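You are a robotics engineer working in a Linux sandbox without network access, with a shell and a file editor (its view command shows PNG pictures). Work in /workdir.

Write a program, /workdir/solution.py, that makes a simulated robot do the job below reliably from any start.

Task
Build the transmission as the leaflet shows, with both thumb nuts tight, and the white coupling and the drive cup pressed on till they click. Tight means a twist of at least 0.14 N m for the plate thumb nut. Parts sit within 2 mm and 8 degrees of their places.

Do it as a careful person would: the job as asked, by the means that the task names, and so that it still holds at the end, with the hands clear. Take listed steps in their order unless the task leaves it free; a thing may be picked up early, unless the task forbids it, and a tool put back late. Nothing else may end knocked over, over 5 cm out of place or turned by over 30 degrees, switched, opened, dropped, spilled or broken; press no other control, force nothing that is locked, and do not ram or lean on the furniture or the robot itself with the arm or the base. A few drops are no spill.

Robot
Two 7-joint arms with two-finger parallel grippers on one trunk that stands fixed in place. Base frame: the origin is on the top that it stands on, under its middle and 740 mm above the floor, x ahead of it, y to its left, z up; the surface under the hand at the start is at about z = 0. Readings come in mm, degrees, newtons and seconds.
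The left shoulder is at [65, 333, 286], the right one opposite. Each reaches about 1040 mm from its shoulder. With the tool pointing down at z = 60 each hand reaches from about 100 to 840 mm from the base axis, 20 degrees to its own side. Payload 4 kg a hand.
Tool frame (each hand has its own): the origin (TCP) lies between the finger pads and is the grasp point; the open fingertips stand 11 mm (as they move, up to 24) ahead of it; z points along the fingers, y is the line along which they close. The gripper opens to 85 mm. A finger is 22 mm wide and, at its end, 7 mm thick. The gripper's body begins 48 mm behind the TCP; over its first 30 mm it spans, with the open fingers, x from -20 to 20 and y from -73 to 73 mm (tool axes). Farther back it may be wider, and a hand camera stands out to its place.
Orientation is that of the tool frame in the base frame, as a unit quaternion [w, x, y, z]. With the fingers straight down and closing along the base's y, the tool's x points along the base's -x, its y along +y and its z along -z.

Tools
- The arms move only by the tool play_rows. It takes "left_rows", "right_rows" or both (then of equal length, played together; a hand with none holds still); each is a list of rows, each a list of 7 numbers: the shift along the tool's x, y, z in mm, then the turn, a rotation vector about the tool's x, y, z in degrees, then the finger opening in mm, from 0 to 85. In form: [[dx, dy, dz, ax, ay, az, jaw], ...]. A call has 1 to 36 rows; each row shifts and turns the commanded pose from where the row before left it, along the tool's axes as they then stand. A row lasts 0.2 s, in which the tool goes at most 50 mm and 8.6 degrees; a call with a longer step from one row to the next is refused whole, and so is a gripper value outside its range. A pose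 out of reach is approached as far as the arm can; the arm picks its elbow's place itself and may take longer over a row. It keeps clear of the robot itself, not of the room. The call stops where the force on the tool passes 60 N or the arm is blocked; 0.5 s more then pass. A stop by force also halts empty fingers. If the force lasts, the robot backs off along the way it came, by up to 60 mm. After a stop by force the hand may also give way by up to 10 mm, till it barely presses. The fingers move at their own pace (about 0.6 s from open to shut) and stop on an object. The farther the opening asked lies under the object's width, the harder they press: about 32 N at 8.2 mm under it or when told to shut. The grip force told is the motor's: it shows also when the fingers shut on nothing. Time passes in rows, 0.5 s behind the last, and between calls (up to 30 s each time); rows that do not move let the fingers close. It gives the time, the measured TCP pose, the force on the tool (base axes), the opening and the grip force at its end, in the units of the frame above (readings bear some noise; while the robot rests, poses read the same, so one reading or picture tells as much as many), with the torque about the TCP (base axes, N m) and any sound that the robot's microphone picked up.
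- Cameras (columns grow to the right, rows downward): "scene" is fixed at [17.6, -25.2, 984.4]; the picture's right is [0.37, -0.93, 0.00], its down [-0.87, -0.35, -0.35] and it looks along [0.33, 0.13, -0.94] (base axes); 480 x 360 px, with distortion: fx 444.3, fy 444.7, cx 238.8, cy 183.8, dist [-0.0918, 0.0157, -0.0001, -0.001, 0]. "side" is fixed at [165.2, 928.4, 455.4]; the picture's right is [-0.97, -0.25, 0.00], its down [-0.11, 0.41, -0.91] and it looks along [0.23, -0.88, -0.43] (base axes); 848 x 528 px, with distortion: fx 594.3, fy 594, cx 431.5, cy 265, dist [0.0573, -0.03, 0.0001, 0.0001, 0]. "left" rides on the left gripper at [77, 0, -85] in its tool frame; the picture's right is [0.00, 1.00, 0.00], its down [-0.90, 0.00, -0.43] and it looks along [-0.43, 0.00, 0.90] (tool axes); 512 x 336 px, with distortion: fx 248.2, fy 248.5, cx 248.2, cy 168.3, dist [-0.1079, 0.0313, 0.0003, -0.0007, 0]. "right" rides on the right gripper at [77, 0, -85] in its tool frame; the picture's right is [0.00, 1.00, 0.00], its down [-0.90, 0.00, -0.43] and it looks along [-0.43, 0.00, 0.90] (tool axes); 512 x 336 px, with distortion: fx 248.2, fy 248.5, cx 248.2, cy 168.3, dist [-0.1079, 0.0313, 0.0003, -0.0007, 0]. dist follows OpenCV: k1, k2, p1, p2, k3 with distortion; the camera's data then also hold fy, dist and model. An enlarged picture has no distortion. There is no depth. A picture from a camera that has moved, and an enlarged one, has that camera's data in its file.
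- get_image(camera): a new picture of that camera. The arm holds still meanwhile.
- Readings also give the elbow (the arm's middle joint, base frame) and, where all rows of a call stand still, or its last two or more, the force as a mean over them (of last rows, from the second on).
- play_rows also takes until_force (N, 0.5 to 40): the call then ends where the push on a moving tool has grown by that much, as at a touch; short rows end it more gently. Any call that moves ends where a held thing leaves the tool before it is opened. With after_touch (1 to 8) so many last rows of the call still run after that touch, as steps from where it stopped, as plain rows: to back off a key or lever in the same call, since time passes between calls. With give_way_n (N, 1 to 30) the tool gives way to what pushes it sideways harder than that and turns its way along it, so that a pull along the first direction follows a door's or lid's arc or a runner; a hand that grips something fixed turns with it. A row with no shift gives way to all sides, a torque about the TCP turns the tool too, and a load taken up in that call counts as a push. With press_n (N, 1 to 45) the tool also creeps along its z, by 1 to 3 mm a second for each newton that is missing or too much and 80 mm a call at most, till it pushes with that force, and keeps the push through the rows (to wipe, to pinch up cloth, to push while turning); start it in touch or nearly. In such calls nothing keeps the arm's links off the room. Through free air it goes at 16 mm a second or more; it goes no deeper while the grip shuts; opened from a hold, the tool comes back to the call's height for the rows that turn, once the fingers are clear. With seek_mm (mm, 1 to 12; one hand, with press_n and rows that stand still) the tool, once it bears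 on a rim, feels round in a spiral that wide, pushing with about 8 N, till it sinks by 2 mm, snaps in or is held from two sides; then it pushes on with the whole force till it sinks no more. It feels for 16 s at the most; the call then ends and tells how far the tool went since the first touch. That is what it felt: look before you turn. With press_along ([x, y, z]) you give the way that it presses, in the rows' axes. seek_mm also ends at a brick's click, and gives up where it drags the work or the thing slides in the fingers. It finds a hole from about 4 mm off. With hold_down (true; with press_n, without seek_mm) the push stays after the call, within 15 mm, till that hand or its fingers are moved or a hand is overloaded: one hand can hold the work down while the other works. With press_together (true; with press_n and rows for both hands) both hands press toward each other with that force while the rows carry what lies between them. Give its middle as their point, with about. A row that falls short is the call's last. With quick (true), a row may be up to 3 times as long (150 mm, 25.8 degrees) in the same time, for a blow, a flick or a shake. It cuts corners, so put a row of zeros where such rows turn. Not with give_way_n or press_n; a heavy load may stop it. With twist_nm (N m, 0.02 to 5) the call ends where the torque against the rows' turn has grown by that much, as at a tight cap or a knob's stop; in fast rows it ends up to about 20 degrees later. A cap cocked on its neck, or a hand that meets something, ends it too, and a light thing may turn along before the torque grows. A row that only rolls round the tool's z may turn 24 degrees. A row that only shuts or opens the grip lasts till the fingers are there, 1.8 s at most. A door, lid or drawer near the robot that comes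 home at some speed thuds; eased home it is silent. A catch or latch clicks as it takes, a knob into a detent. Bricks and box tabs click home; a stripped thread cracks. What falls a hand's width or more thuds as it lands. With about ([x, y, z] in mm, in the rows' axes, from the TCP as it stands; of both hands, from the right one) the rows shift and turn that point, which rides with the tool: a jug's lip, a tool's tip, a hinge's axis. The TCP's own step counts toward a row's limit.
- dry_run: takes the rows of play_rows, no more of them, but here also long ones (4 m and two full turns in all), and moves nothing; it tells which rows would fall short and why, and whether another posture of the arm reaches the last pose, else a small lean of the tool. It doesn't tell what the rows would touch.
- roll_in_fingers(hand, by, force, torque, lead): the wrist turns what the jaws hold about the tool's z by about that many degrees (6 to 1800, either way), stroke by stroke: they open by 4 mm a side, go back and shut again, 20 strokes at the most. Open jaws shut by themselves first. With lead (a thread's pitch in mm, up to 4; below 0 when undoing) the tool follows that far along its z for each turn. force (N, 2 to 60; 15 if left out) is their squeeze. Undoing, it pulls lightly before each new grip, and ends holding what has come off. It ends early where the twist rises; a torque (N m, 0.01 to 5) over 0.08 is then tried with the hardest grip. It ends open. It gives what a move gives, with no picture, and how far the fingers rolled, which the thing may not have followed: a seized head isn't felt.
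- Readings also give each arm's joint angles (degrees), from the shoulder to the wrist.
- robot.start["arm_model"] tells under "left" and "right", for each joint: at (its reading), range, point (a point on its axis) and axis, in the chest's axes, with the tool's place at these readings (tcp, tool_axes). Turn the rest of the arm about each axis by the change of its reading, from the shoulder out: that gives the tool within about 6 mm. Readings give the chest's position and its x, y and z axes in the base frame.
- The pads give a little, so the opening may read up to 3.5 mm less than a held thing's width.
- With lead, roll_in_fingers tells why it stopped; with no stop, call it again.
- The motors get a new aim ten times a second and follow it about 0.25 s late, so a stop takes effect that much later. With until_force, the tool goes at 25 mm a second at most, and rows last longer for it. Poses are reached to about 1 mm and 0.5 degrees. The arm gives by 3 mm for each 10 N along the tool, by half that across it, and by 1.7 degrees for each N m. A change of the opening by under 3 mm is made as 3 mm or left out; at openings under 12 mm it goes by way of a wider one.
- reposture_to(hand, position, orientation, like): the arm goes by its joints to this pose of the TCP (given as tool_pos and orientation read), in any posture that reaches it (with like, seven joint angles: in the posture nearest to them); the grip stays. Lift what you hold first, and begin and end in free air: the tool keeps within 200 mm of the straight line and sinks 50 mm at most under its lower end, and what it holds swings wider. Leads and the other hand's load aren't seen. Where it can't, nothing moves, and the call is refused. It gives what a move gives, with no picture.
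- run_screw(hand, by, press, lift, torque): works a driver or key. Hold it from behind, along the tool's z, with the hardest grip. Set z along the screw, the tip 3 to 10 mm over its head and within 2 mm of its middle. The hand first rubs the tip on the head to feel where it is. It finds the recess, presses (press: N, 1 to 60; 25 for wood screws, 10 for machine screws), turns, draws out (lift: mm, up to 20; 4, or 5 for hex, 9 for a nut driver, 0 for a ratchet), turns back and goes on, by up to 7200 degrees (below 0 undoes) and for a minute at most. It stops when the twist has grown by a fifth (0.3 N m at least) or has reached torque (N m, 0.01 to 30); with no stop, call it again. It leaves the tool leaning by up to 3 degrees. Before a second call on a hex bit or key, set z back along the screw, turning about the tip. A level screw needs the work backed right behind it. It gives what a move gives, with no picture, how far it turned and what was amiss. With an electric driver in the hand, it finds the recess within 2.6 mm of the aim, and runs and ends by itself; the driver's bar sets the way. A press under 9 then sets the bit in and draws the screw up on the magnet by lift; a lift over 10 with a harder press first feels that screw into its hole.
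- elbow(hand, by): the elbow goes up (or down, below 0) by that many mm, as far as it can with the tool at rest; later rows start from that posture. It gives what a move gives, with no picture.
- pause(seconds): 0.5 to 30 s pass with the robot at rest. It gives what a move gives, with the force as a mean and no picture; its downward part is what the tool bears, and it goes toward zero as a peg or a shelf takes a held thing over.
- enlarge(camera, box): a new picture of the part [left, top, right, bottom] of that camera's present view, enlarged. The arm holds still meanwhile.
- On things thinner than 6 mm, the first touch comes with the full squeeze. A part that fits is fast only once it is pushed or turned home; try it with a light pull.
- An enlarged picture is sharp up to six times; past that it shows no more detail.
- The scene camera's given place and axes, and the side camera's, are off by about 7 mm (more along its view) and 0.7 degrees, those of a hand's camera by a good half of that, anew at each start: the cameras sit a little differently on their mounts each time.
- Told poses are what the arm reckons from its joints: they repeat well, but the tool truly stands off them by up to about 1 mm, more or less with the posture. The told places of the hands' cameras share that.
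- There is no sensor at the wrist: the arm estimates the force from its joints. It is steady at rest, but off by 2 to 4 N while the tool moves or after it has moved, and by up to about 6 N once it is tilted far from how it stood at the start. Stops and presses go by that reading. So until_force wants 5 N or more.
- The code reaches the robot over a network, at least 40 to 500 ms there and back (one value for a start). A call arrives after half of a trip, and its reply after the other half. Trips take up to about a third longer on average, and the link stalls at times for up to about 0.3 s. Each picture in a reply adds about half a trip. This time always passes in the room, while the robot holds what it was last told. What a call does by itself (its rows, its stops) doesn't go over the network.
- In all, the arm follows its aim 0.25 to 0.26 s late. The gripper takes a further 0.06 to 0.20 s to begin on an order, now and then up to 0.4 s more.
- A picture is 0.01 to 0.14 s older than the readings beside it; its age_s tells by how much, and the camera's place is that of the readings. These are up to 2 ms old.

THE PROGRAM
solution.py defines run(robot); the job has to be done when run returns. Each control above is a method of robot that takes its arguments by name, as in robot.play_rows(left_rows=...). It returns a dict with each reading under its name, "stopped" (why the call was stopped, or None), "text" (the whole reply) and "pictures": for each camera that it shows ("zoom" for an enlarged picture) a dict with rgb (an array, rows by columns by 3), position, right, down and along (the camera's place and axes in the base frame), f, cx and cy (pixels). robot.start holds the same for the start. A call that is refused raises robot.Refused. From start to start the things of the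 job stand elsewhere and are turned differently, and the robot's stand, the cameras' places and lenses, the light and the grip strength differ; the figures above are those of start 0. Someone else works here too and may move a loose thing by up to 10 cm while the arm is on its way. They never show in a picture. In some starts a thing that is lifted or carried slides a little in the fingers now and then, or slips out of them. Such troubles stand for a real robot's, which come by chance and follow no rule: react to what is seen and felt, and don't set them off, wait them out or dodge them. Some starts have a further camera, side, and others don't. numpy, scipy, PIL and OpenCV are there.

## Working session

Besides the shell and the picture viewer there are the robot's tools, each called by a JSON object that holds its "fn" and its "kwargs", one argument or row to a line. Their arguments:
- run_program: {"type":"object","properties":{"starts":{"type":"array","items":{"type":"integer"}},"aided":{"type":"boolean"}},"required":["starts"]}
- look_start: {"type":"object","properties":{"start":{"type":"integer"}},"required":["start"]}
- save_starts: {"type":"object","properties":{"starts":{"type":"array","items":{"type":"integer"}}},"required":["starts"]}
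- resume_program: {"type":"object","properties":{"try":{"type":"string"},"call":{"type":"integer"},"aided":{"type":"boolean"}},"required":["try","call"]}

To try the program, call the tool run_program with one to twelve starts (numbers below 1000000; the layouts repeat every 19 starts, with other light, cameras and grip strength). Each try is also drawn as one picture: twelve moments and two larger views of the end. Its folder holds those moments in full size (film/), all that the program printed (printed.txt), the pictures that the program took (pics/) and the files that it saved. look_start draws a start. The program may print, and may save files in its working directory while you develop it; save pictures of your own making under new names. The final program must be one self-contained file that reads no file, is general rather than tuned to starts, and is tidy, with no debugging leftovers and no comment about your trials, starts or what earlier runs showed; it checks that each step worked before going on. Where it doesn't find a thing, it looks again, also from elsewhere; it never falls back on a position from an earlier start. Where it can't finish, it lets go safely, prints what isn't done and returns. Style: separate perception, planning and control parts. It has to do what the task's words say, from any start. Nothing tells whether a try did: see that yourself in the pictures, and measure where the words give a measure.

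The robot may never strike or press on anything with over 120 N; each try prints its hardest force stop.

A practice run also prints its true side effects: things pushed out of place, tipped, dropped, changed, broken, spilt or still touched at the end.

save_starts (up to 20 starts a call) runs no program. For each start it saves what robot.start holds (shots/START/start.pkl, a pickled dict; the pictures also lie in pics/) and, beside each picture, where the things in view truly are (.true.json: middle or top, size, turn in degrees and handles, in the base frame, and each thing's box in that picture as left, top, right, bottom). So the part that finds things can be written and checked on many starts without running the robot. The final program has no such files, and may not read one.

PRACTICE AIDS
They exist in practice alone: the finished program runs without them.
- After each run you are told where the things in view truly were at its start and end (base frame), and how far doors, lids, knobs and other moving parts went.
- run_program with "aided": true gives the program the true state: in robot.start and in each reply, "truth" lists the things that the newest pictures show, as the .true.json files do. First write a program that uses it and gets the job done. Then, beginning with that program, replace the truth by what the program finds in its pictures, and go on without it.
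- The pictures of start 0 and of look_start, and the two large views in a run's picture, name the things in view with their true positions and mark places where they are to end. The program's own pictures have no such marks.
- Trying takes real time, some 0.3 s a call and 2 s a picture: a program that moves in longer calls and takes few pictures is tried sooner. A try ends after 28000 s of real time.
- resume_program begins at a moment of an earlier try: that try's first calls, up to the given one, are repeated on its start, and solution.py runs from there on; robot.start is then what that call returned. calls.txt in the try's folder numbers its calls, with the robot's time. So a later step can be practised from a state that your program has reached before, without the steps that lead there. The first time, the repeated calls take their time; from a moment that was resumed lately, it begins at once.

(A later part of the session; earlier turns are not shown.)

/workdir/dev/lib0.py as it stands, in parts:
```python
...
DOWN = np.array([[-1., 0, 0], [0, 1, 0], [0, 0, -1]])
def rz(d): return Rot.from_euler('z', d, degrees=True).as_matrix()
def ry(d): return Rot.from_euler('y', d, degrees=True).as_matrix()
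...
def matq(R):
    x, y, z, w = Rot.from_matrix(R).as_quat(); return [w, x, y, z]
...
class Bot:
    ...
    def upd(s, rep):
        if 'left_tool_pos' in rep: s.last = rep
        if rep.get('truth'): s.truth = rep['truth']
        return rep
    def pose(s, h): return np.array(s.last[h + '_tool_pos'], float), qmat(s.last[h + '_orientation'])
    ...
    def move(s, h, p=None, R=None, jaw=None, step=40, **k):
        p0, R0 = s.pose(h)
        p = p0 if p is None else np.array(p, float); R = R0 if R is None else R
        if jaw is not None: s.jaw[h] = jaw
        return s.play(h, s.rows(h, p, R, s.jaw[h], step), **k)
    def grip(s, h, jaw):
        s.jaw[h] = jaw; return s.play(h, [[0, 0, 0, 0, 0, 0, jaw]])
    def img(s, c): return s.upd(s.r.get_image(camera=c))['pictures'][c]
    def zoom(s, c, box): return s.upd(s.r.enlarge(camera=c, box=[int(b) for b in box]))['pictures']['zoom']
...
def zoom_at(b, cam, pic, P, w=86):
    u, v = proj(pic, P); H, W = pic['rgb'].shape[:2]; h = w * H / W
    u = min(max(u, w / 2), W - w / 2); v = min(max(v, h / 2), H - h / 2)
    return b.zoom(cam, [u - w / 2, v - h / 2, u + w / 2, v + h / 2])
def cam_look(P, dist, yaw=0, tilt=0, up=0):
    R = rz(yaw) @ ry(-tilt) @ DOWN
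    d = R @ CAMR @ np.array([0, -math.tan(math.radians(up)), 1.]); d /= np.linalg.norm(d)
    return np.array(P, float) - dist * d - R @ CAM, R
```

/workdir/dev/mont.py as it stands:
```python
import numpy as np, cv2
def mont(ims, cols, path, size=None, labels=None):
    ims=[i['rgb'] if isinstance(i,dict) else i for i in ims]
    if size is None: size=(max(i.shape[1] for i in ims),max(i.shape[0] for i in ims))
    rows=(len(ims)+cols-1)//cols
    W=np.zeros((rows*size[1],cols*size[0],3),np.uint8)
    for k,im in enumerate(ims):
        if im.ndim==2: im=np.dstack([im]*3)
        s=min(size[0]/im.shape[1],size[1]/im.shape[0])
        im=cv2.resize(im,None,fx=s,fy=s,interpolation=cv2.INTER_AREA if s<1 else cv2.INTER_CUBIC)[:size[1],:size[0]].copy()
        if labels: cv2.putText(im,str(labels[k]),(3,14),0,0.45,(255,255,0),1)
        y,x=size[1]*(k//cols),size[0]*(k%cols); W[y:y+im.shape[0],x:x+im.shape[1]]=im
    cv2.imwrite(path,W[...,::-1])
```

View /tmp/a.png

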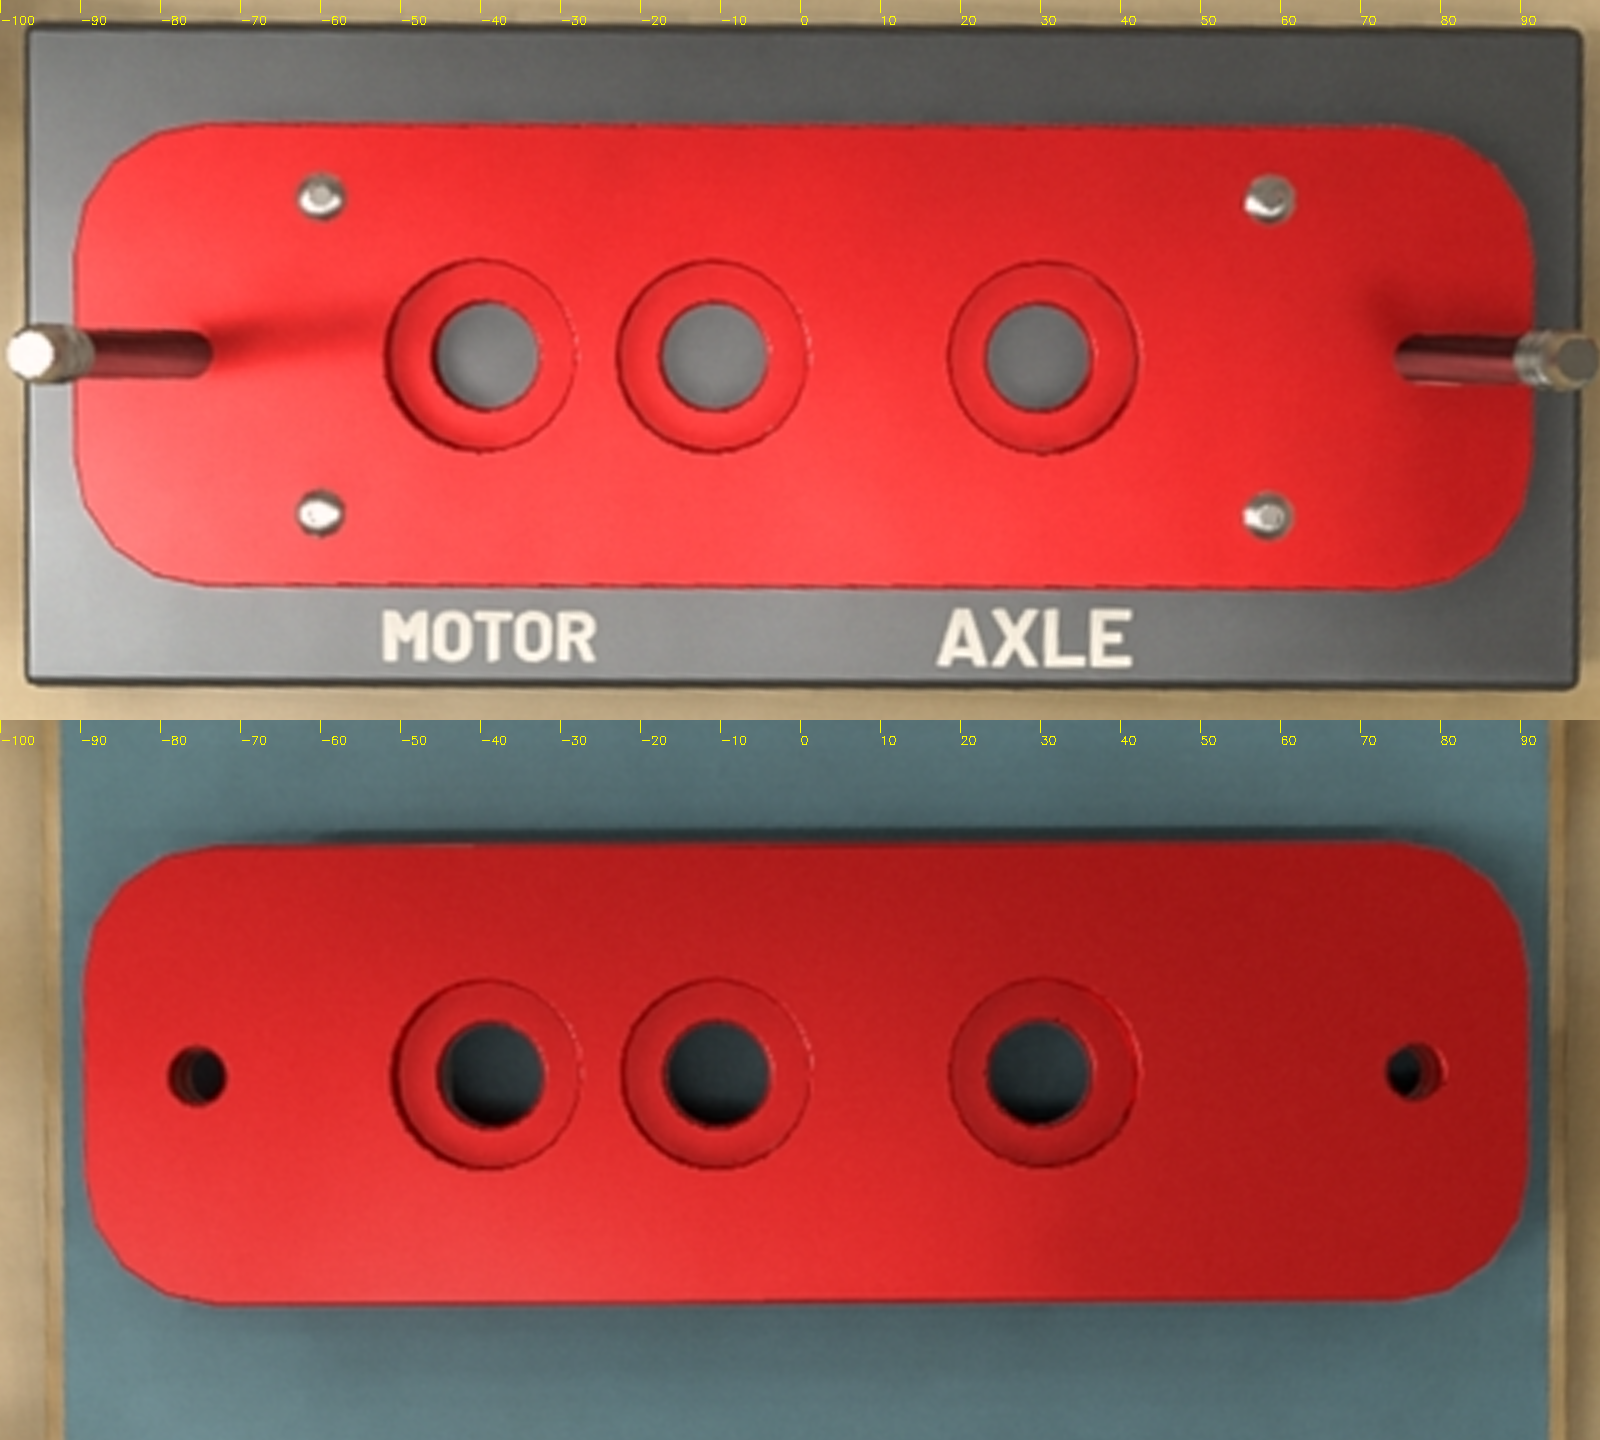

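```bash
mkdir -p /workdir/src; cd /workdir; cat > dev/fit0.py <<'E'
import math, numpy as np, cv2
from scipy.spatial.transform import Rotation as Rot
from scipy.optimize import least_squares
def T_(R=np.eye(3), p=(0,0,0)):
    T=np.eye(4); T[:3,:3]=R; T[:3,3]=p; return T
def inv(T): return T_(T[:3,:3].T,-T[:3,:3].T@T[:3,3])
def ap(T,P): return np.asarray(P)@T[:3,:3].T+T[:3,3]
def tw(x): return T_(Rot.from_rotvec(np.radians(x[3:6])).as_matrix(),x[:3])
def circle(cx,cy,r,z,n=None):
    n=n or max(16,int(2*np.pi*r/1.2)); a=np.arange(n)*2*np.pi/n
    return np.stack([cx+r*np.cos(a),cy+r*np.sin(a),z+0*a,-np.sin(a),np.cos(a),0*a],1)
def line(a,b,step=2.):
    a,b=np.array(a,float),np.array(b,float); L=np.linalg.norm(b-a); n=max(2,int(L/step))
    t=(np.arange(n)+.5)/n
    return np.hstack([a+t[:,None]*(b-a),np.tile((b-a)/L,(n,1))])
def poly(pts,z,step=2.):
    return np.vstack([line([*pts[i],z],[*pts[(i+1)%len(pts)],z],step) for i in range(len(pts))])
def rrect(a,b,r):
    return [((a-r)*sx+r*math.cos(t),(b-r)*sy+r*math.sin(t)) for q,(sx,sy) in enumerate(((1,1),(-1,1),(-1,-1),(1,-1))) for t in np.radians(q*90+np.arange(5)*22.5)]
class Shape:
    def __init__(s,curves=(),cyls=(),boxes=(),bores=()):
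        s.curves=np.vstack(curves) if len(curves) else np.zeros((0,6)); s.cyls=list(cyls); s.boxes=list(boxes); s.bores=list(bores)
    def inside(s,P,m=0.3):
        x,y,z=P[...,0],P[...,1],P[...,2]; o=np.zeros(x.shape,bool)
        for a,b,r,z0,z1 in s.boxes:
            o|=(np.hypot(np.maximum(abs(x)-a+r,0),np.maximum(abs(y)-b+r,0))<r-m)&(z>z0+m)&(z<z1-m)
        for cx,cy,r,z0,z1 in s.cyls: o|=((x-cx)**2+(y-cy)**2<(r-m)**2)&(z>z0+m)&(z<z1-m)
        for cx,cy,r,z0,z1 in s.bores: o&=~(((x-cx)**2+(y-cy)**2<(r+m)**2)&(z>z0-m)&(z<z1+m))
        return o
    def contour(s,eye):
        out=[s.curves]
        for cx,cy,r,z0,z1 in s.cyls:
            d=math.hypot(eye[0]-cx,eye[1]-cy)
            if d>r*1.2:
                for sg in (-1,1):
                    a=math.atan2(eye[1]-cy,eye[0]-cx)+sg*math.acos(r/d); x,y=cx+r*math.cos(a),cy+r*math.sin(a)
                    out.append(line([x,y,z0],[x,y,z1],1.2))
        return np.vstack(out)
    def visible(s,C,eye):
        d=eye-C[:,:3]; d/=np.linalg.norm(d,axis=1)[:,None]
        return ~s.inside(C[:,None,:3]+d[:,None]*np.arange(0.6,70,0.8)[None,:,None]).any(1)
class View:
    def __init__(s,pic):
        s.rgb=pic['rgb']; s.T=T_(np.stack([pic['right'],pic['down'],pic['along']],1),pic['position']); s.f=pic['f']; s.c=np.array([pic['cx'],pic['cy']]); s.pic=pic
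        g=cv2.GaussianBlur(np.sqrt(s.rgb.astype(np.float32)/255),(0,0),0.8)
        s.g=np.dstack([cv2.Sobel(g,-1,1,0)/8,cv2.Sobel(g,-1,0,1)/8])
    def px(s,Pc): return s.c+s.f*Pc[...,:2]/Pc[...,2:3]
    def prof(s,u,n,L):
        t=np.arange(-L,L+.01,.5); q=(u[:,None]+n[:,None]*t[None,:,None]).astype(np.float32)
        gx=cv2.remap(s.g[...,:3],q[...,0],q[...,1],cv2.INTER_LINEAR); gy=cv2.remap(s.g[...,3:],q[...,0],q[...,1],cv2.INTER_LINEAR)
        nx,ny=n[:,0,None,None],n[:,1,None,None]
        return t,np.maximum(np.linalg.norm(gx*nx+gy*ny,axis=2)-np.linalg.norm(gy*nx-gx*ny,axis=2),0)
    def match(s,C,M,L):
        u=s.px(ap(M,C[:,:3])); t=s.px(ap(M,C[:,:3]+.1*C[:,3:]))-u; t/=np.linalg.norm(t,axis=1)[:,None]+1e-9; n=t[:,::-1]*[1,-1]
        ts,e=s.prof(u,n,L)
        pk=np.zeros_like(e); pk[:,1:-1]=np.where((e[:,1:-1]>=e[:,:-2])&(e[:,1:-1]>e[:,2:]),e[:,1:-1],0)
        sc=pk/(pk+0.02)*np.exp(-(ts/L)**2*1.5); k=np.clip(sc.argmax(1),1,len(ts)-2); i=np.arange(len(u))
        a,b,c=e[i,k-1],e[i,k],e[i,k+1]; off=ts[k]+.25*np.clip((a-c)/np.minimum(a-2*b+c,-1e-9),-1,1)
        H,W=s.rgb.shape[:2]; ok=(u[:,0]>3)&(u[:,0]<W-4)&(u[:,1]>3)&(u[:,1]<H-4)
        w=np.where(ok,pk[i,k]/(pk[i,k]+0.02),0)
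        return u+n*off[:,None],n,w
def draw(v,shape,M,s=2,crop=False):
    im=cv2.resize(v.rgb,None,fx=s,fy=s,interpolation=cv2.INTER_CUBIC); eye=inv(M)[:3,3]; C=shape.contour(eye); C=C[shape.visible(C,eye)]
    U=(v.px(ap(M,C[:,:3]))+.5)*s-.5
    for u in U: cv2.circle(im,(int(round(u[0]*4)),int(round(u[1]*4))),4,(0,255,0),-1,cv2.LINE_AA,2)
    if crop:
        a=np.maximum(U.min(0)-20,0).astype(int); b=(U.max(0)+20).astype(int); im=im[a[1]:b[1],a[0]:b[0]]
    return im
E
cat > dev/ba.py <<'E'
import pickle,sys
sys.path.insert(0,'/workdir/dev')
from fit0 import *
from lib0 import rz
from mont import mont
np.set_printoptions(precision=2,suppress=True,linewidth=150)
o=pickle.load(open('/workdir/runs/006_start0/pics.pkl','rb'))
names=[n for n in o if n.startswith('cal_') and 'full' not in n]
V=[View(o[n]) for n in names]; hs=[0 if 'right' in n else 1 for n in names]
g0=dict(zt=22,zb=14,p0=-39,p1=-11,p2=29,rp=11.6,ri=6.5,a=88,b=28,rc=16,A=98,B=42,sx=74,rs=3,zs=69,zp=18,rt=2)
keys=list(g0)
def mk(g):
    g=dict(zip(keys,g)); P=[g['p0'],g['p1'],g['p2']]
    cur=[poly(rrect(g['a'],g['b'],g['rc']),g['zt'],2.27),poly(rrect(g['a'],g['b'],g['rc']),g['zb'],2.27)]
    cur+=[poly([(g['A'],g['B']),(-g['A'],g['B']),(-g['A'],-g['B']),(g['A'],-g['B'])],g['zb'],3.07)]
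    for p in P: cur+=[circle(p,0,g['rp'],g['zt'],48),circle(p,0,g['ri'],g['zp'],32),circle(p,0,g['ri'],g['zb'],32)]
    for s in (-1,1): cur+=[circle(s*g['sx'],0,g['rt'],g['zs'],16)]
    return Shape(cur,[(s*g['sx'],0,g['rs'],22,66) for s in (-1,1)],[(g['a'],g['b'],g['rc'],g['zb'],g['zt']),(g['A'],g['B'],1,0,g['zb'])],[(p,0,g['rp'],g['zp'],g['zt']) for p in P]+[(p,0,g['ri'],g['zb'],g['zp']) for p in P])
if __name__=='__main__':
    g=np.array(list(g0.values()),float); sh=mk(g)
    B=T_(rz(-87),[336,82,0])
    # per-view free pose
    Ms=[]
    for v,n in zip(V,names):
        M=inv(v.T)@B
        for L in (20,20,14,10,6,4,3,2,2):
            eye=inv(M)[:3,3]; C=sh.contour(eye); C=C[sh.visible(C,eye)]; q,nn,w=v.match(C,M,L)
            M0=M
            sig=np.array([10,10,10,.3,.3,.5]) if L>5 else np.array([10,10,10,3,3,3])
            r=least_squares(lambda x:np.r_[w*((v.px(ap(M0@tw(x),C[:,:3]))-q)*nn).sum(1),x/sig],np.zeros(6),loss='cauchy',f_scale=L/4); M=M0@tw(r.x)
        Ms.append(M)
    for it in range(4):
        sh=mk(g); D=[]
        for v,M in zip(V,Ms):
            eye=inv(M)[:3,3]; C=sh.contour(eye); vis=sh.visible(C,eye); q,nn,w=v.match(C[vis],M,2.5); D.append((eye,vis,q,nn,w))
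        fixed=np.array([1 if k in('zt','sx') else 0 for k in keys])
        def res(x):
            s2=mk(g+x[:len(g)]); out=[x[:len(g)]*(fixed*1000+.1)]
            for i,(v,M,(eye,vis,q,nn,w)) in enumerate(zip(V,Ms,D)):
                C=s2.contour(eye)[vis]; out.append(w*((v.px(ap(M@tw(x[len(g)+6*i:][:6]),C[:,:3]))-q)*nn).sum(1))
            return np.concatenate(out)
        x=np.zeros(len(g)+6*len(V)); r0=res(x); W=1/np.sqrt(1+(r0/.5)**2); J=np.stack([(res(x+1e-3*e)-r0)/1e-3 for e in np.eye(len(x))],1)
        x=np.linalg.lstsq(J*W[:,None],-r0*W,rcond=None)[0]; g=g+x[:len(g)]; Ms=[M@tw(x[len(g)+6*i:][:6]) for i,M in enumerate(Ms)]
        print(dict(zip(keys,g.round(2).tolist())),np.median(abs(r0)))
    for h in (0,1):
        I=[i for i in range(len(V)) if hs[i]==h]
        def res(x,show=False):
            out=[]
            for i in I:
                E=inv(B@tw(x[6:]))@V[i].T@tw(x[:6])@Ms[i]@T_(p=[0,0,0]); e=np.r_[ap(E,[0,0,22])-[0,0,22],np.degrees(Rot.from_matrix(E[:3,:3]).as_rotvec())]
                if show: print(names[i],e,o[names[i]]['q'])
                out.append(e*[1,1,1,2,2,2])
            return np.concatenate(out)
        r=least_squares(res,np.zeros(12)); print('hand',h,'eye',r.x[:6],'base',r.x[6:],(B@tw(r.x[6:]))[:3,3]); res(r.x,True)
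        pickle.dump(r.x[:6],open(f'/tmp/eye{h}.pkl','wb'))
    mont([draw(V[i],mk(g),Ms[i]) for i in (0,2,6,13)],2,'/tmp/a.png',(900,590))
E
time python3 dev/ba.py
```

```text
{'zt': 22.0, 'zb': 13.91, 'p0': -38.98, 'p1': -11.03, 'p2': 28.9, 'rp': 11.54, 'ri': 6.49, 'a': 87.87, 'b': 27.92, 'rc': 15.8, 'A': 97.54, 'B': 41.89, 'sx': 74.0, 'rs': 2.91, 'zs': 67.87, 'zp': 18.01, 'rt': 2.04} 0.31419877499293264
{'zt': 22.0, 'zb': 13.81, 'p0': -38.98, 'p1': -11.05, 'p2': 28.84, 'rp': 11.5, 'ri': 6.49, 'a': 87.78, 'b': 27.86, 'rc': 15.68, 'A': 97.36, 'B': 41.81, 'sx': 74.0, 'rs': 2.86, 'zs': 67.15, 'zp': 17.98, 'rt': 2.08} 0.30033081188237876
{'zt': 22.0, 'zb': 13.72, 'p0': -38.97, 'p1': -11.05, 'p2': 28.82, 'rp': 11.47, 'ri': 6.5, 'a': 87.73, 'b': 27.82, 'rc': 15.64, 'A': 97.27, 'B': 41.75, 'sx': 74.0, 'rs': 2.82, 'zs': 66.77, 'zp': 17.95, 'rt': 2.1} 0.2975083118528966
{'zt': 22.0, 'zb': 13.63, 'p0': -38.96, 'p1': -11.05, 'p2': 28.82, 'rp': 11.45, 'ri': 6.5, 'a': 87.69, 'b': 27.79, 'rc': 15.63, 'A': 97.24, 'B': 41.72, 'sx': 74.0, 'rs': 2.8, 'zs': 66.62, 'zp': 17.92, 'rt': 2.1} 0.2915129399943916
hand 0 eye [-0.06 -0.97  7.1  -0.23  0.02  0.31] base [ 0.2   1.25  1.93  0.29  0.14 -0.42] [337.26  81.86   1.93]
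cal_right_0 [ 0.02 -0.19 -0.11 -0.37  0.07 -0.01] [53.4, 37.2, -4.0, 92.8, 3.0, 49.8, 121.4]
cal_right_40 [ 0.15 -0.03 -0.07 -0.87  0.24 -0.06] [46.9, 38.5, -14.5, 92.1, 11.4, 51.0, 154.6]
cal_right_80 [ 0.3  -0.2  -0.01  1.73  0.57 -0.02] [31.1, 45.0, -42.7, 91.6, 35.1, 57.3, 174.9]
cal_right_-40 [-0.09 -0.08 -0.03 -0.73 -0.32  0.01] [46.5, 38.5, -15.2, 92.0, 12.1, 51.2, 73.7]
cal_right_-80 [-0.19 -0.2  -0.06  1.43 -0.69  0.  ] [52.8, 37.5, -5.2, 92.6, 4.1, 50.0, 40.7]
cal_right_t0 [-0.22  0.67  0.28 -0.12  0.05  0.01] [39.0, 33.6, -27.5, 84.8, 15.9, 65.6, 111.1]
cal_right_t1 [-0.16  0.04 -0.46  0.42 -0.07 -0.02] [29.3, 54.6, -30.1, 65.0, 9.0, 78.1, 126.4]
cal_right_t2 [-0.08  0.02  0.38 -0.56  0.04  0.09] [73.2, 31.0, -3.3, 107.8, 33.6, 41.0, 78.4]
cal_right_t3 [ 0.14 -0.04  0.16 -0.51  0.26  0.25] [60.7, 52.6, -6.7, 60.8, 13.5, 85.7, 111.3]
cal_right_t4 [ 0.12  0.01 -0.08 -0.42 -0.15 -0.25] [25.2, 28.5, -26.2, 114.1, -1.6, 24.9, 134.5]
hand 1 eye [ 3.04 -3.71 -5.15 -0.27 -0.24  0.39] base [ 0.85 -0.51  1.97 -0.22 -0.45 -0.54] [335.54  81.12   1.97]
cal_left_0 [-0.11 -0.28 -0.18  0.06 -0.11  0.  ] [92.5, 55.8, 88.0, 118.4, -59.5, 73.1, -159.4]
cal_left_40 [ 0.01 -0.27 -0.44  0.02  0.18 -0.03] [85.1, 90.1, 121.8, 118.9, -73.7, 117.4, -175.5]
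cal_left_80 [-0.13 -0.01 -0.36  0.02  0.19 -0.01] [85.0, 90.0, 121.7, 119.1, -73.6, 117.4, -175.7]
cal_left_-40 [-0.08  0.12  0.25 -1.05 -0.06  0.04] [91.6, 71.0, 102.7, 118.7, -67.2, 91.7, -110.3]
cal_left_-80 [-0.17  0.02  0.05  1.08 -0.03 -0.01] [92.5, 66.0, 98.3, 118.8, -65.2, 85.4, -72.9]
cal_left_t0 [ 0.69  0.39  0.2   0.07 -0.05  0.05] [91.8, 67.3, 115.1, 111.0, -58.9, 102.9, -152.3]
cal_left_t1 [-0.09 -0.06 -0.19  0.8  -0.06  0.12] [68.5, 68.7, 87.3, 91.5, -61.1, 105.8, -157.0]
cal_left_t2 [-0.13  0.11  0.4  -0.64 -0.05 -0.14] [114.8, 43.2, 86.9, 132.7, -55.6, 44.3, -172.5]
cal_left_t3 [-0.08 -0.07  0.24 -0.16  0.23  0.21] [71.1, 30.8, 70.0, 131.7, -63.4, 57.0, -137.7]
cal_left_t4 [ 0.1   0.04  0.02 -0.21 -0.24 -0.23] [96.8, 75.0, 99.4, 97.3, -53.6, 95.8, -175.5]
real	0m6.270s
user	0m6.291s
sys	0m0.685s
```

View /tmp/a.png

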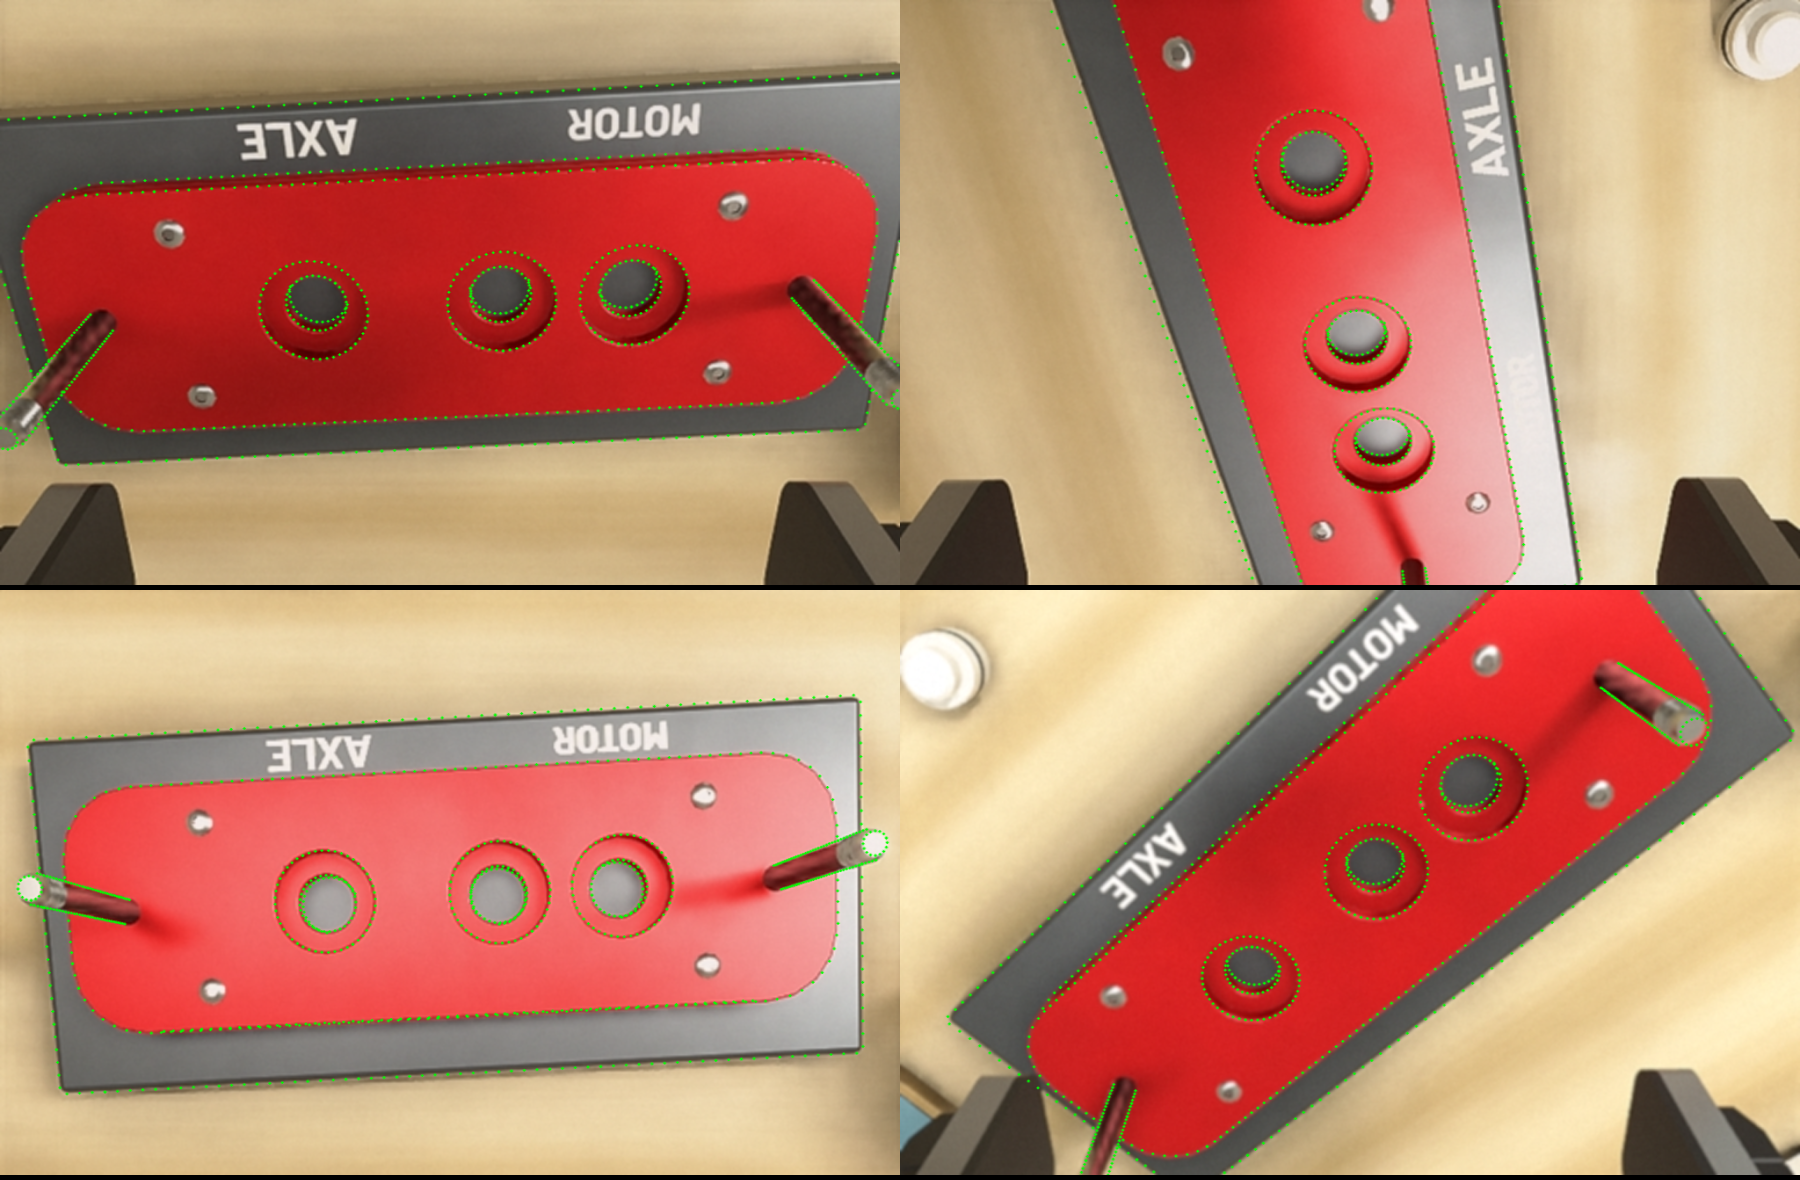

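```bash
cd /workdir; cat > dev/kin0.py <<'E'
class Kin:
    def __init__(s, start, hand):
        m = start['arm_model'][hand]; off = np.array(start['chest position'], float)
        s.q0 = np.radians(m['at']); s.lim = np.radians(m['range']); s.pt = np.array(m['point']) + off
        s.ax = np.array(m['axis']); s.ax /= np.linalg.norm(s.ax, axis=1)[:, None]
        s.p0 = np.array(m['tcp']) + off; s.R0 = np.array(m['tool_axes']).T
        s.K = np.array([[[0, -a[2], a[1]], [a[2], 0, -a[0]], [-a[1], a[0], 0]] for a in s.ax])
    def fk(s, q):
        R, t = np.eye(3), np.zeros(3); P, A = [], []
        for i in range(7):
            P.append(R @ s.pt[i] + t); A.append(R @ s.ax[i]); d = q[i] - s.q0[i]
            Ri = np.eye(3) + math.sin(d) * s.K[i] + (1 - math.cos(d)) * s.K[i] @ s.K[i]
            t = t + R @ (s.pt[i] - Ri @ s.pt[i]); R = R @ Ri
        return R @ s.p0 + t, R @ s.R0, np.array(P), np.array(A)
    def ik(s, p, R):
        w = np.array(p) - 310 * R[:, 2] - s.pt[0]
        az = math.atan2(w[1], w[0]) * s.ax[0][2]
        best = None
        for q7 in (-2., 0., 2.):
            q = np.array([az, .6, 0, 1.7, 0, .8, q7])
            for _ in range(40):
                pc, Rc, P, A = s.fk(q)
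                e = np.r_[p - pc, 300 * Rot.from_matrix(R @ Rc.T).as_rotvec(), -300 * q[2]]
                J = np.vstack([np.cross(A, pc - P).T, 300 * A.T, 300 * np.eye(7)[2]])
                d = np.linalg.solve(J.T @ J + 100 * np.eye(7), J.T @ e); q = q + d / max(1, abs(d).max() / .4)
                if abs(d).max() < 1e-4: break
            q = (q + np.pi) % (2 * np.pi) - np.pi
            if abs(e).max() < 1:
                mg = np.minimum(q - s.lim[:, 0], s.lim[:, 1] - q).min()
                if best is None or mg > best[1]: best = np.degrees(q), np.degrees(mg)
        return best
E
cat dev/lib0.py dev/kin0.py - > solution.py <<'E'
def run(robot):
    b = Bot(robot); K={h:Kin(robot.start,h) for h in ('left','right')}
    out={}
    def rec(n,h,pic):
        pic['tool']=b.pose(h); pic['w']=b.last[h+'_grip_width']; pic['q']=b.last[h+'_joint angles']; out[n]=pic; return pic
    def go(h,p,R):
        s=K[h].ik(np.array(p,float),R); t=b.last['t']
        if s is None or s[1]<0: print('no ik',h,p,s); return False
        try: rep=b.upd(robot.reposture_to(hand=h,position=[float(v) for v in p],orientation=[float(v) for v in matq(R)],like=[float(v) for v in s[0]]))
        except robot.Refused as e: print('refused',h,p,e); return False
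        print(h,np.round(p),np.round(s[0]),b.last[h+'_joint angles'],np.round(b.pose(h)[0]-p,1),round(b.last['t']-t,1),rep['stopped'])
        return True
    def look(h,n,P,dist,yaw=0,tilt=0,up=10,w=86):
        p,R=cam_look(P,dist,yaw,tilt,up)
        b.move(h,[*b.pose(h)[0][:2],max(200,b.pose(h)[0][2])])
        if not go(h,[p[0],p[1],max(200,p[2])],R): return
        b.move(h,p,R)
        pic=b.img(h); rec(n,h,zoom_at(b,h,pic,P,w))
    go('left',[330,520,350],rz(180)@DOWN); print(b.last['text'])
    go('right',[330,-100,300],rz(180)@DOWN)
    for n,P,w in (('large',[376,227,35],130),('sleeve',[205,227,23],86),('bear',[296,263,18],86),('nut',[184,85,7],86),('coup',[242,47,8],86),('cup',[318,-175,18],86)):
        for k,(yaw,tilt) in enumerate(((90,25),(-90,-10),(150,15))):
            look('right',f'{n}{k}',P,200,yaw,tilt,-5 if tilt>0 else 10,w)
    look('right','pole0',[0,0,60],380,170,25,5,300)
    look('right','pole1',[0,0,60],380,130,25,5,300)
    b.move('right',[*b.pose('right')[0][:2],300]); go('right',[400,-250,300],rz(180)@DOWN)
    for n,P,w,ys in (('small',[530,352,28],110,(-90,-60,60)),('idler',[178,469,24],110,(180,140,-150))):
        for k,yaw in enumerate(ys):
            look('left',f'{n}{k}',P,220,yaw,25 if k!=1 else 0,-5,w)
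    b.move('left',[*b.pose('left')[0][:2],300])
    go('left',[380,150,350],rz(-90)@ry(-64.4-20)@DOWN)
    for w in (85,60,40,22,10,0):
        b.grip('right',w); go('right',[380,-150,300],rz(-90)@DOWN)
        z=rec(f'grip_{w}','left',b.zoom('left',[108,20,388,204])); z['other']=b.pose('right'); z['ow']=b.last['right_grip_width']
        rec(f'own_{w}','right',b.zoom('right',[108,150,388,334]))
    go('right',[380,-150,300],rz(180)@DOWN)
    z=rec('grip_side','left',b.zoom('left',[60,0,440,250])); z['other']=b.pose('right')
    pickle.dump(out,open('pics.pkl','wb'))
E

```

```text
(no output)
```

{"fn": "run_program", "kwargs": {
  "starts": [0],
  "aided": true
}}

```text
start 0: the program ran to its end; ended at 281 s after 162 calls; force stops 0; side effects: none; picture: runs/007_start0/film.png
truly, at the start (base frame, mm): transmission base middle [336.0, 82.0, 35.0], turned -87.0 degrees; sealed bearing middle [296.0, 375.0, 18.0], turned -90.0 degrees; sealed bearing middle [296.0, 319.0, 18.0], turned -90.0 degrees; sealed bearing middle [296.0, 263.0, 18.0], turned -90.0 degrees; sealed bearing middle [244.0, 375.0, 18.0], turned -90.0 degrees; sealed bearing middle [244.0, 319.0, 18.0], turned -90.0 degrees; sealed bearing middle [244.0, 263.0, 18.0], turned -90.0 degrees; small gear middle [530.0, 352.0, 28.0], turned -75.0 degrees; idler gear middle [178.0, 469.0, 24.0], turned 87.0 degrees; large gear middle [376.0, 227.0, 35.0], turned -164.0 degrees; pillar sleeve middle [205.0, 227.0, 23.0], turned 164.0 degrees; pillar sleeve middle [105.0, 228.0, 16.0], turned 18.0 degrees; upper plate middle [398.0, -151.0, 19.0], turned -90.0 degrees; plate thumb nut middle [205.0, -18.0, 7.0], turned 27.0 degrees; plate thumb nut middle [184.0,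 85.0, 7.0], turned -22.0 degrees; motor coupling middle [242.0, 47.0, 8.0], turned 118.0 degrees
truly, at the end (base frame, mm): transmission base middle [336.0, 82.0, 35.0], turned -87.0 degrees; sealed bearing middle [296.0, 375.0, 18.0], turned -90.0 degrees; sealed bearing middle [296.0, 319.0, 18.0], turned -90.0 degrees; sealed bearing middle [296.0, 263.0, 18.0], turned -90.0 degrees; sealed bearing middle [244.0, 375.0, 18.0], turned -90.0 degrees; sealed bearing middle [244.0, 319.0, 18.0], turned -90.0 degrees; sealed bearing middle [244.0, 263.0, 18.0], turned -90.0 degrees; small gear middle [530.0, 352.0, 28.0], turned -75.0 degrees; idler gear middle [178.0, 469.0, 24.0], turned 87.0 degrees; large gear middle [376.0, 227.0, 35.0], turned -164.0 degrees; pillar sleeve middle [205.0, 227.0, 23.0], turned 164.0 degrees; pillar sleeve middle [105.0, 228.0, 16.0], turned 18.0 degrees; upper plate middle [398.0, -151.0, 19.0], turned -90.0 degrees; plate thumb nut middle [205.0, -18.0, 7.0], turned 27.0 degrees; plate thumb nut middle [184.0, 85.0, 7.0], turned -22.0 degrees; motor coupling middle [242.0, 47.0, 8.0], turned 118.0 degrees
2.  53. -61.] [-5.3, 5.3, 3.2, 130.4, -32.3, 52.8, -59.8] [-0.3  0.  -0.1] 3.3 None
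right [ 318. -217.  200.] [ 13.   3.  -0. 127. -13.  49.  86.] [3.5, 3.6, -9.4, 126.4, -12.6, 48.6, 85.2] [ 0.   0.2 -0.1] 8.2 None
right [ 358. -198.  200.] [ 14.  18.  -0. 109. -11.  65. -38.] [15.2, 17.5, 1.9, 109.3, -12.2, 64.7, -36.8] [-0.3  0.1  0. ] 7.0 None
right [163. -29. 282.] [ 50.  11.   0. 105. -22.  78. -53.] [48.8, 10.9, -1.9, 104.8, -21.5, 78.1, -53.5] [-0.7  0.2  0.4] 2.4 None
right [ 106. -127.  282.] [ 38. -17.   0. 131. -27.  69. -78.] [36.1, -16.7, -1.0, 130.7, -27.2, 69.7, -76.7] [ 0.1 -0.  -0.7] 2.1 None
right [ 400 -250  300] [ 13.   7.   0. 101.   0.  73. -13.] [14.3, 6.9, 1.5, 100.7, -0.2, 72.7, -12.6] [ 0.1  0.2 -0.6] 4.1 None
left [530. 428. 200.] [-26.  36.   0.  82. -23.  75. -55.] [-25.2, 35.6, 1.3, 82.3, -23.6, 75.2, -54.7] [ 0. -0.  0.] 5.4 None
left [513. 382. 200.] [  -7.   26.    0.   94.   -0.   60. -113.] [-6.1, 25.8, 1.0, 93.8, -0.6, 60.6, -112.6] [-0.1 -0.1 -0.3] 3.8 None
left [492. 286. 200.] [ 23.  21.  -0. 107.  32.  53.  77.] [21.3, 21.5, -2.4, 107.3, 33.1, 53.0, 75.7] [ 0.1  0.1 -0.2] 10.4 None
left [254. 469. 200.] [-23.  16.  -0. 115.  10.  72.  18.] [-22.4, 16.2, 1.4, 115.5, 9.9, 71.5, 18.7] [-0.1  0.5 -0.2] 3.8 None
left [205. 447. 200.] [-39.  -9.  -0. 136.  -0.  52.  79.] [-37.4, -8.8, 1.4, 136.5, 0.4, 52.0, 78.4] [ 0.3  0.1 -0.2] 3.9 None
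left [244. 507. 200.] [-39.  20.  -0. 110.   4.  75.   7.] [-38.9, 19.7, 0.6, 110.2, 3.9, 74.9, 7.8] [ 0.3 -0.5 -0.3] 4.7 None
left [380 150 350] [-22.  28.   0. 124. -68.  95. -26.] [-22.5, 27.8, -0.7, 124.0, -67.6, 94.7, -26.0] [-0.4 -0.2  0. ] 4.5 None
right [ 380 -150  300] [29.  9.  0. 98.  0. 73. 61.] [26.4, 9.2, -3.1, 97.8, 0.5, 73.0, 60.4] [-0.1 -0.1 -0.4] 4.5 None
right [ 380 -150  300] [29.  9.  0. 98.  0. 73. 61.] [26.4, 9.2, -3.1, 97.8, 0.5, 73.0, 60.4] [-0.1 -0.2 -0.3] 0.9 None
right [ 380 -150  300] [29.  9.  0. 98.  0. 73. 61.] [26.4, 9.2, -3.1, 97.8, 0.5, 73.0, 60.4] [-0.1 -0.2 -0.4] 0.8 None
right [ 380 -150  300] [29.  9.  0. 98.  0. 73. 61.] [26.4, 9.2, -3.1, 97.8, 0.5, 73.0, 60.4] [-0.1 -0.2 -0.4] 0.8 None
right [ 380 -150  300] [29.  9.  0. 98.  0. 73. 61.] [26.4, 9.2, -3.1, 97.8, 0.5, 73.0, 60.4] [-0.1 -0.2 -0.4] 0.8 None
right [ 380 -150  300] [29.  9.  0. 98.  0. 73. 61.] [26.4, 9.2, -3.1, 97.8, 0.5, 73.0, 60.4] [-0.1 -0.2 -0.4] 0.9 None
right [ 380 -150  300] [ 29.   9.   0.  98.   0.  73. -29.] [29.9, 9.2, 1.0, 97.8, -0.3, 73.1, -28.9] [ 0.1  0.2 -0.3] 5.9 None
```

```bash
cd /workdir; grep -E "refused|no ik|STOP" runs/007_start0/printed.txt; cat > dev/g1.py <<'E'
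import pickle,sys
sys.path.insert(0,'/workdir/dev')
from fit0 import *
from mont import mont
o=pickle.load(open('/workdir/runs/007_start0/pics.pkl','rb'))
eye=[pickle.load(open(f'/tmp/eye{h}.pkl','rb')) for h in (0,1)]
def ortho(n,plane,xoff=0,s=4):
    v=View(o[n]); C=v.T@tw(eye[1]); p,R=o[n]['other']
    a,z=np.meshgrid(np.arange(-100*s,100*s)/s,np.arange(-180*s,40*s)/s)
    P=np.stack([0*a+xoff,a,z] if plane=='y' else [a,0*a,z],-1)
    uv=v.px(ap(inv(C)@T_(R,p),P)).astype(np.float32)
    im=cv2.remap(v.rgb,uv[...,0],uv[...,1],cv2.INTER_CUBIC); im=(255*(im/255.)**.55).astype(np.uint8)
    ov=im.copy()
    for k in range(-100,100,10): cv2.line(ov,((k+100)*s,0),((k+100)*s,2000),(0,255,0)); cv2.putText(im,str(k),((k+100)*s,12),0,0.4,(255,0,0))
    for k in range(-180,40,10): cv2.line(ov,(0,(k+180)*s),(2000,(k+180)*s),(0,255,0)); cv2.putText(im,str(k),(0,(k+180)*s),0,0.4,(255,0,0))
    return cv2.addWeighted(im,.75,ov,.25,0)
if __name__=='__main__':
    mont([ortho('grip_85','y',5),ortho('grip_40','y',5),ortho('grip_10','y',5),ortho('grip_side','x')],2,'/tmp/a.png',(800,880))
E
python3 dev/g1.py
```

```text
(no output)
```

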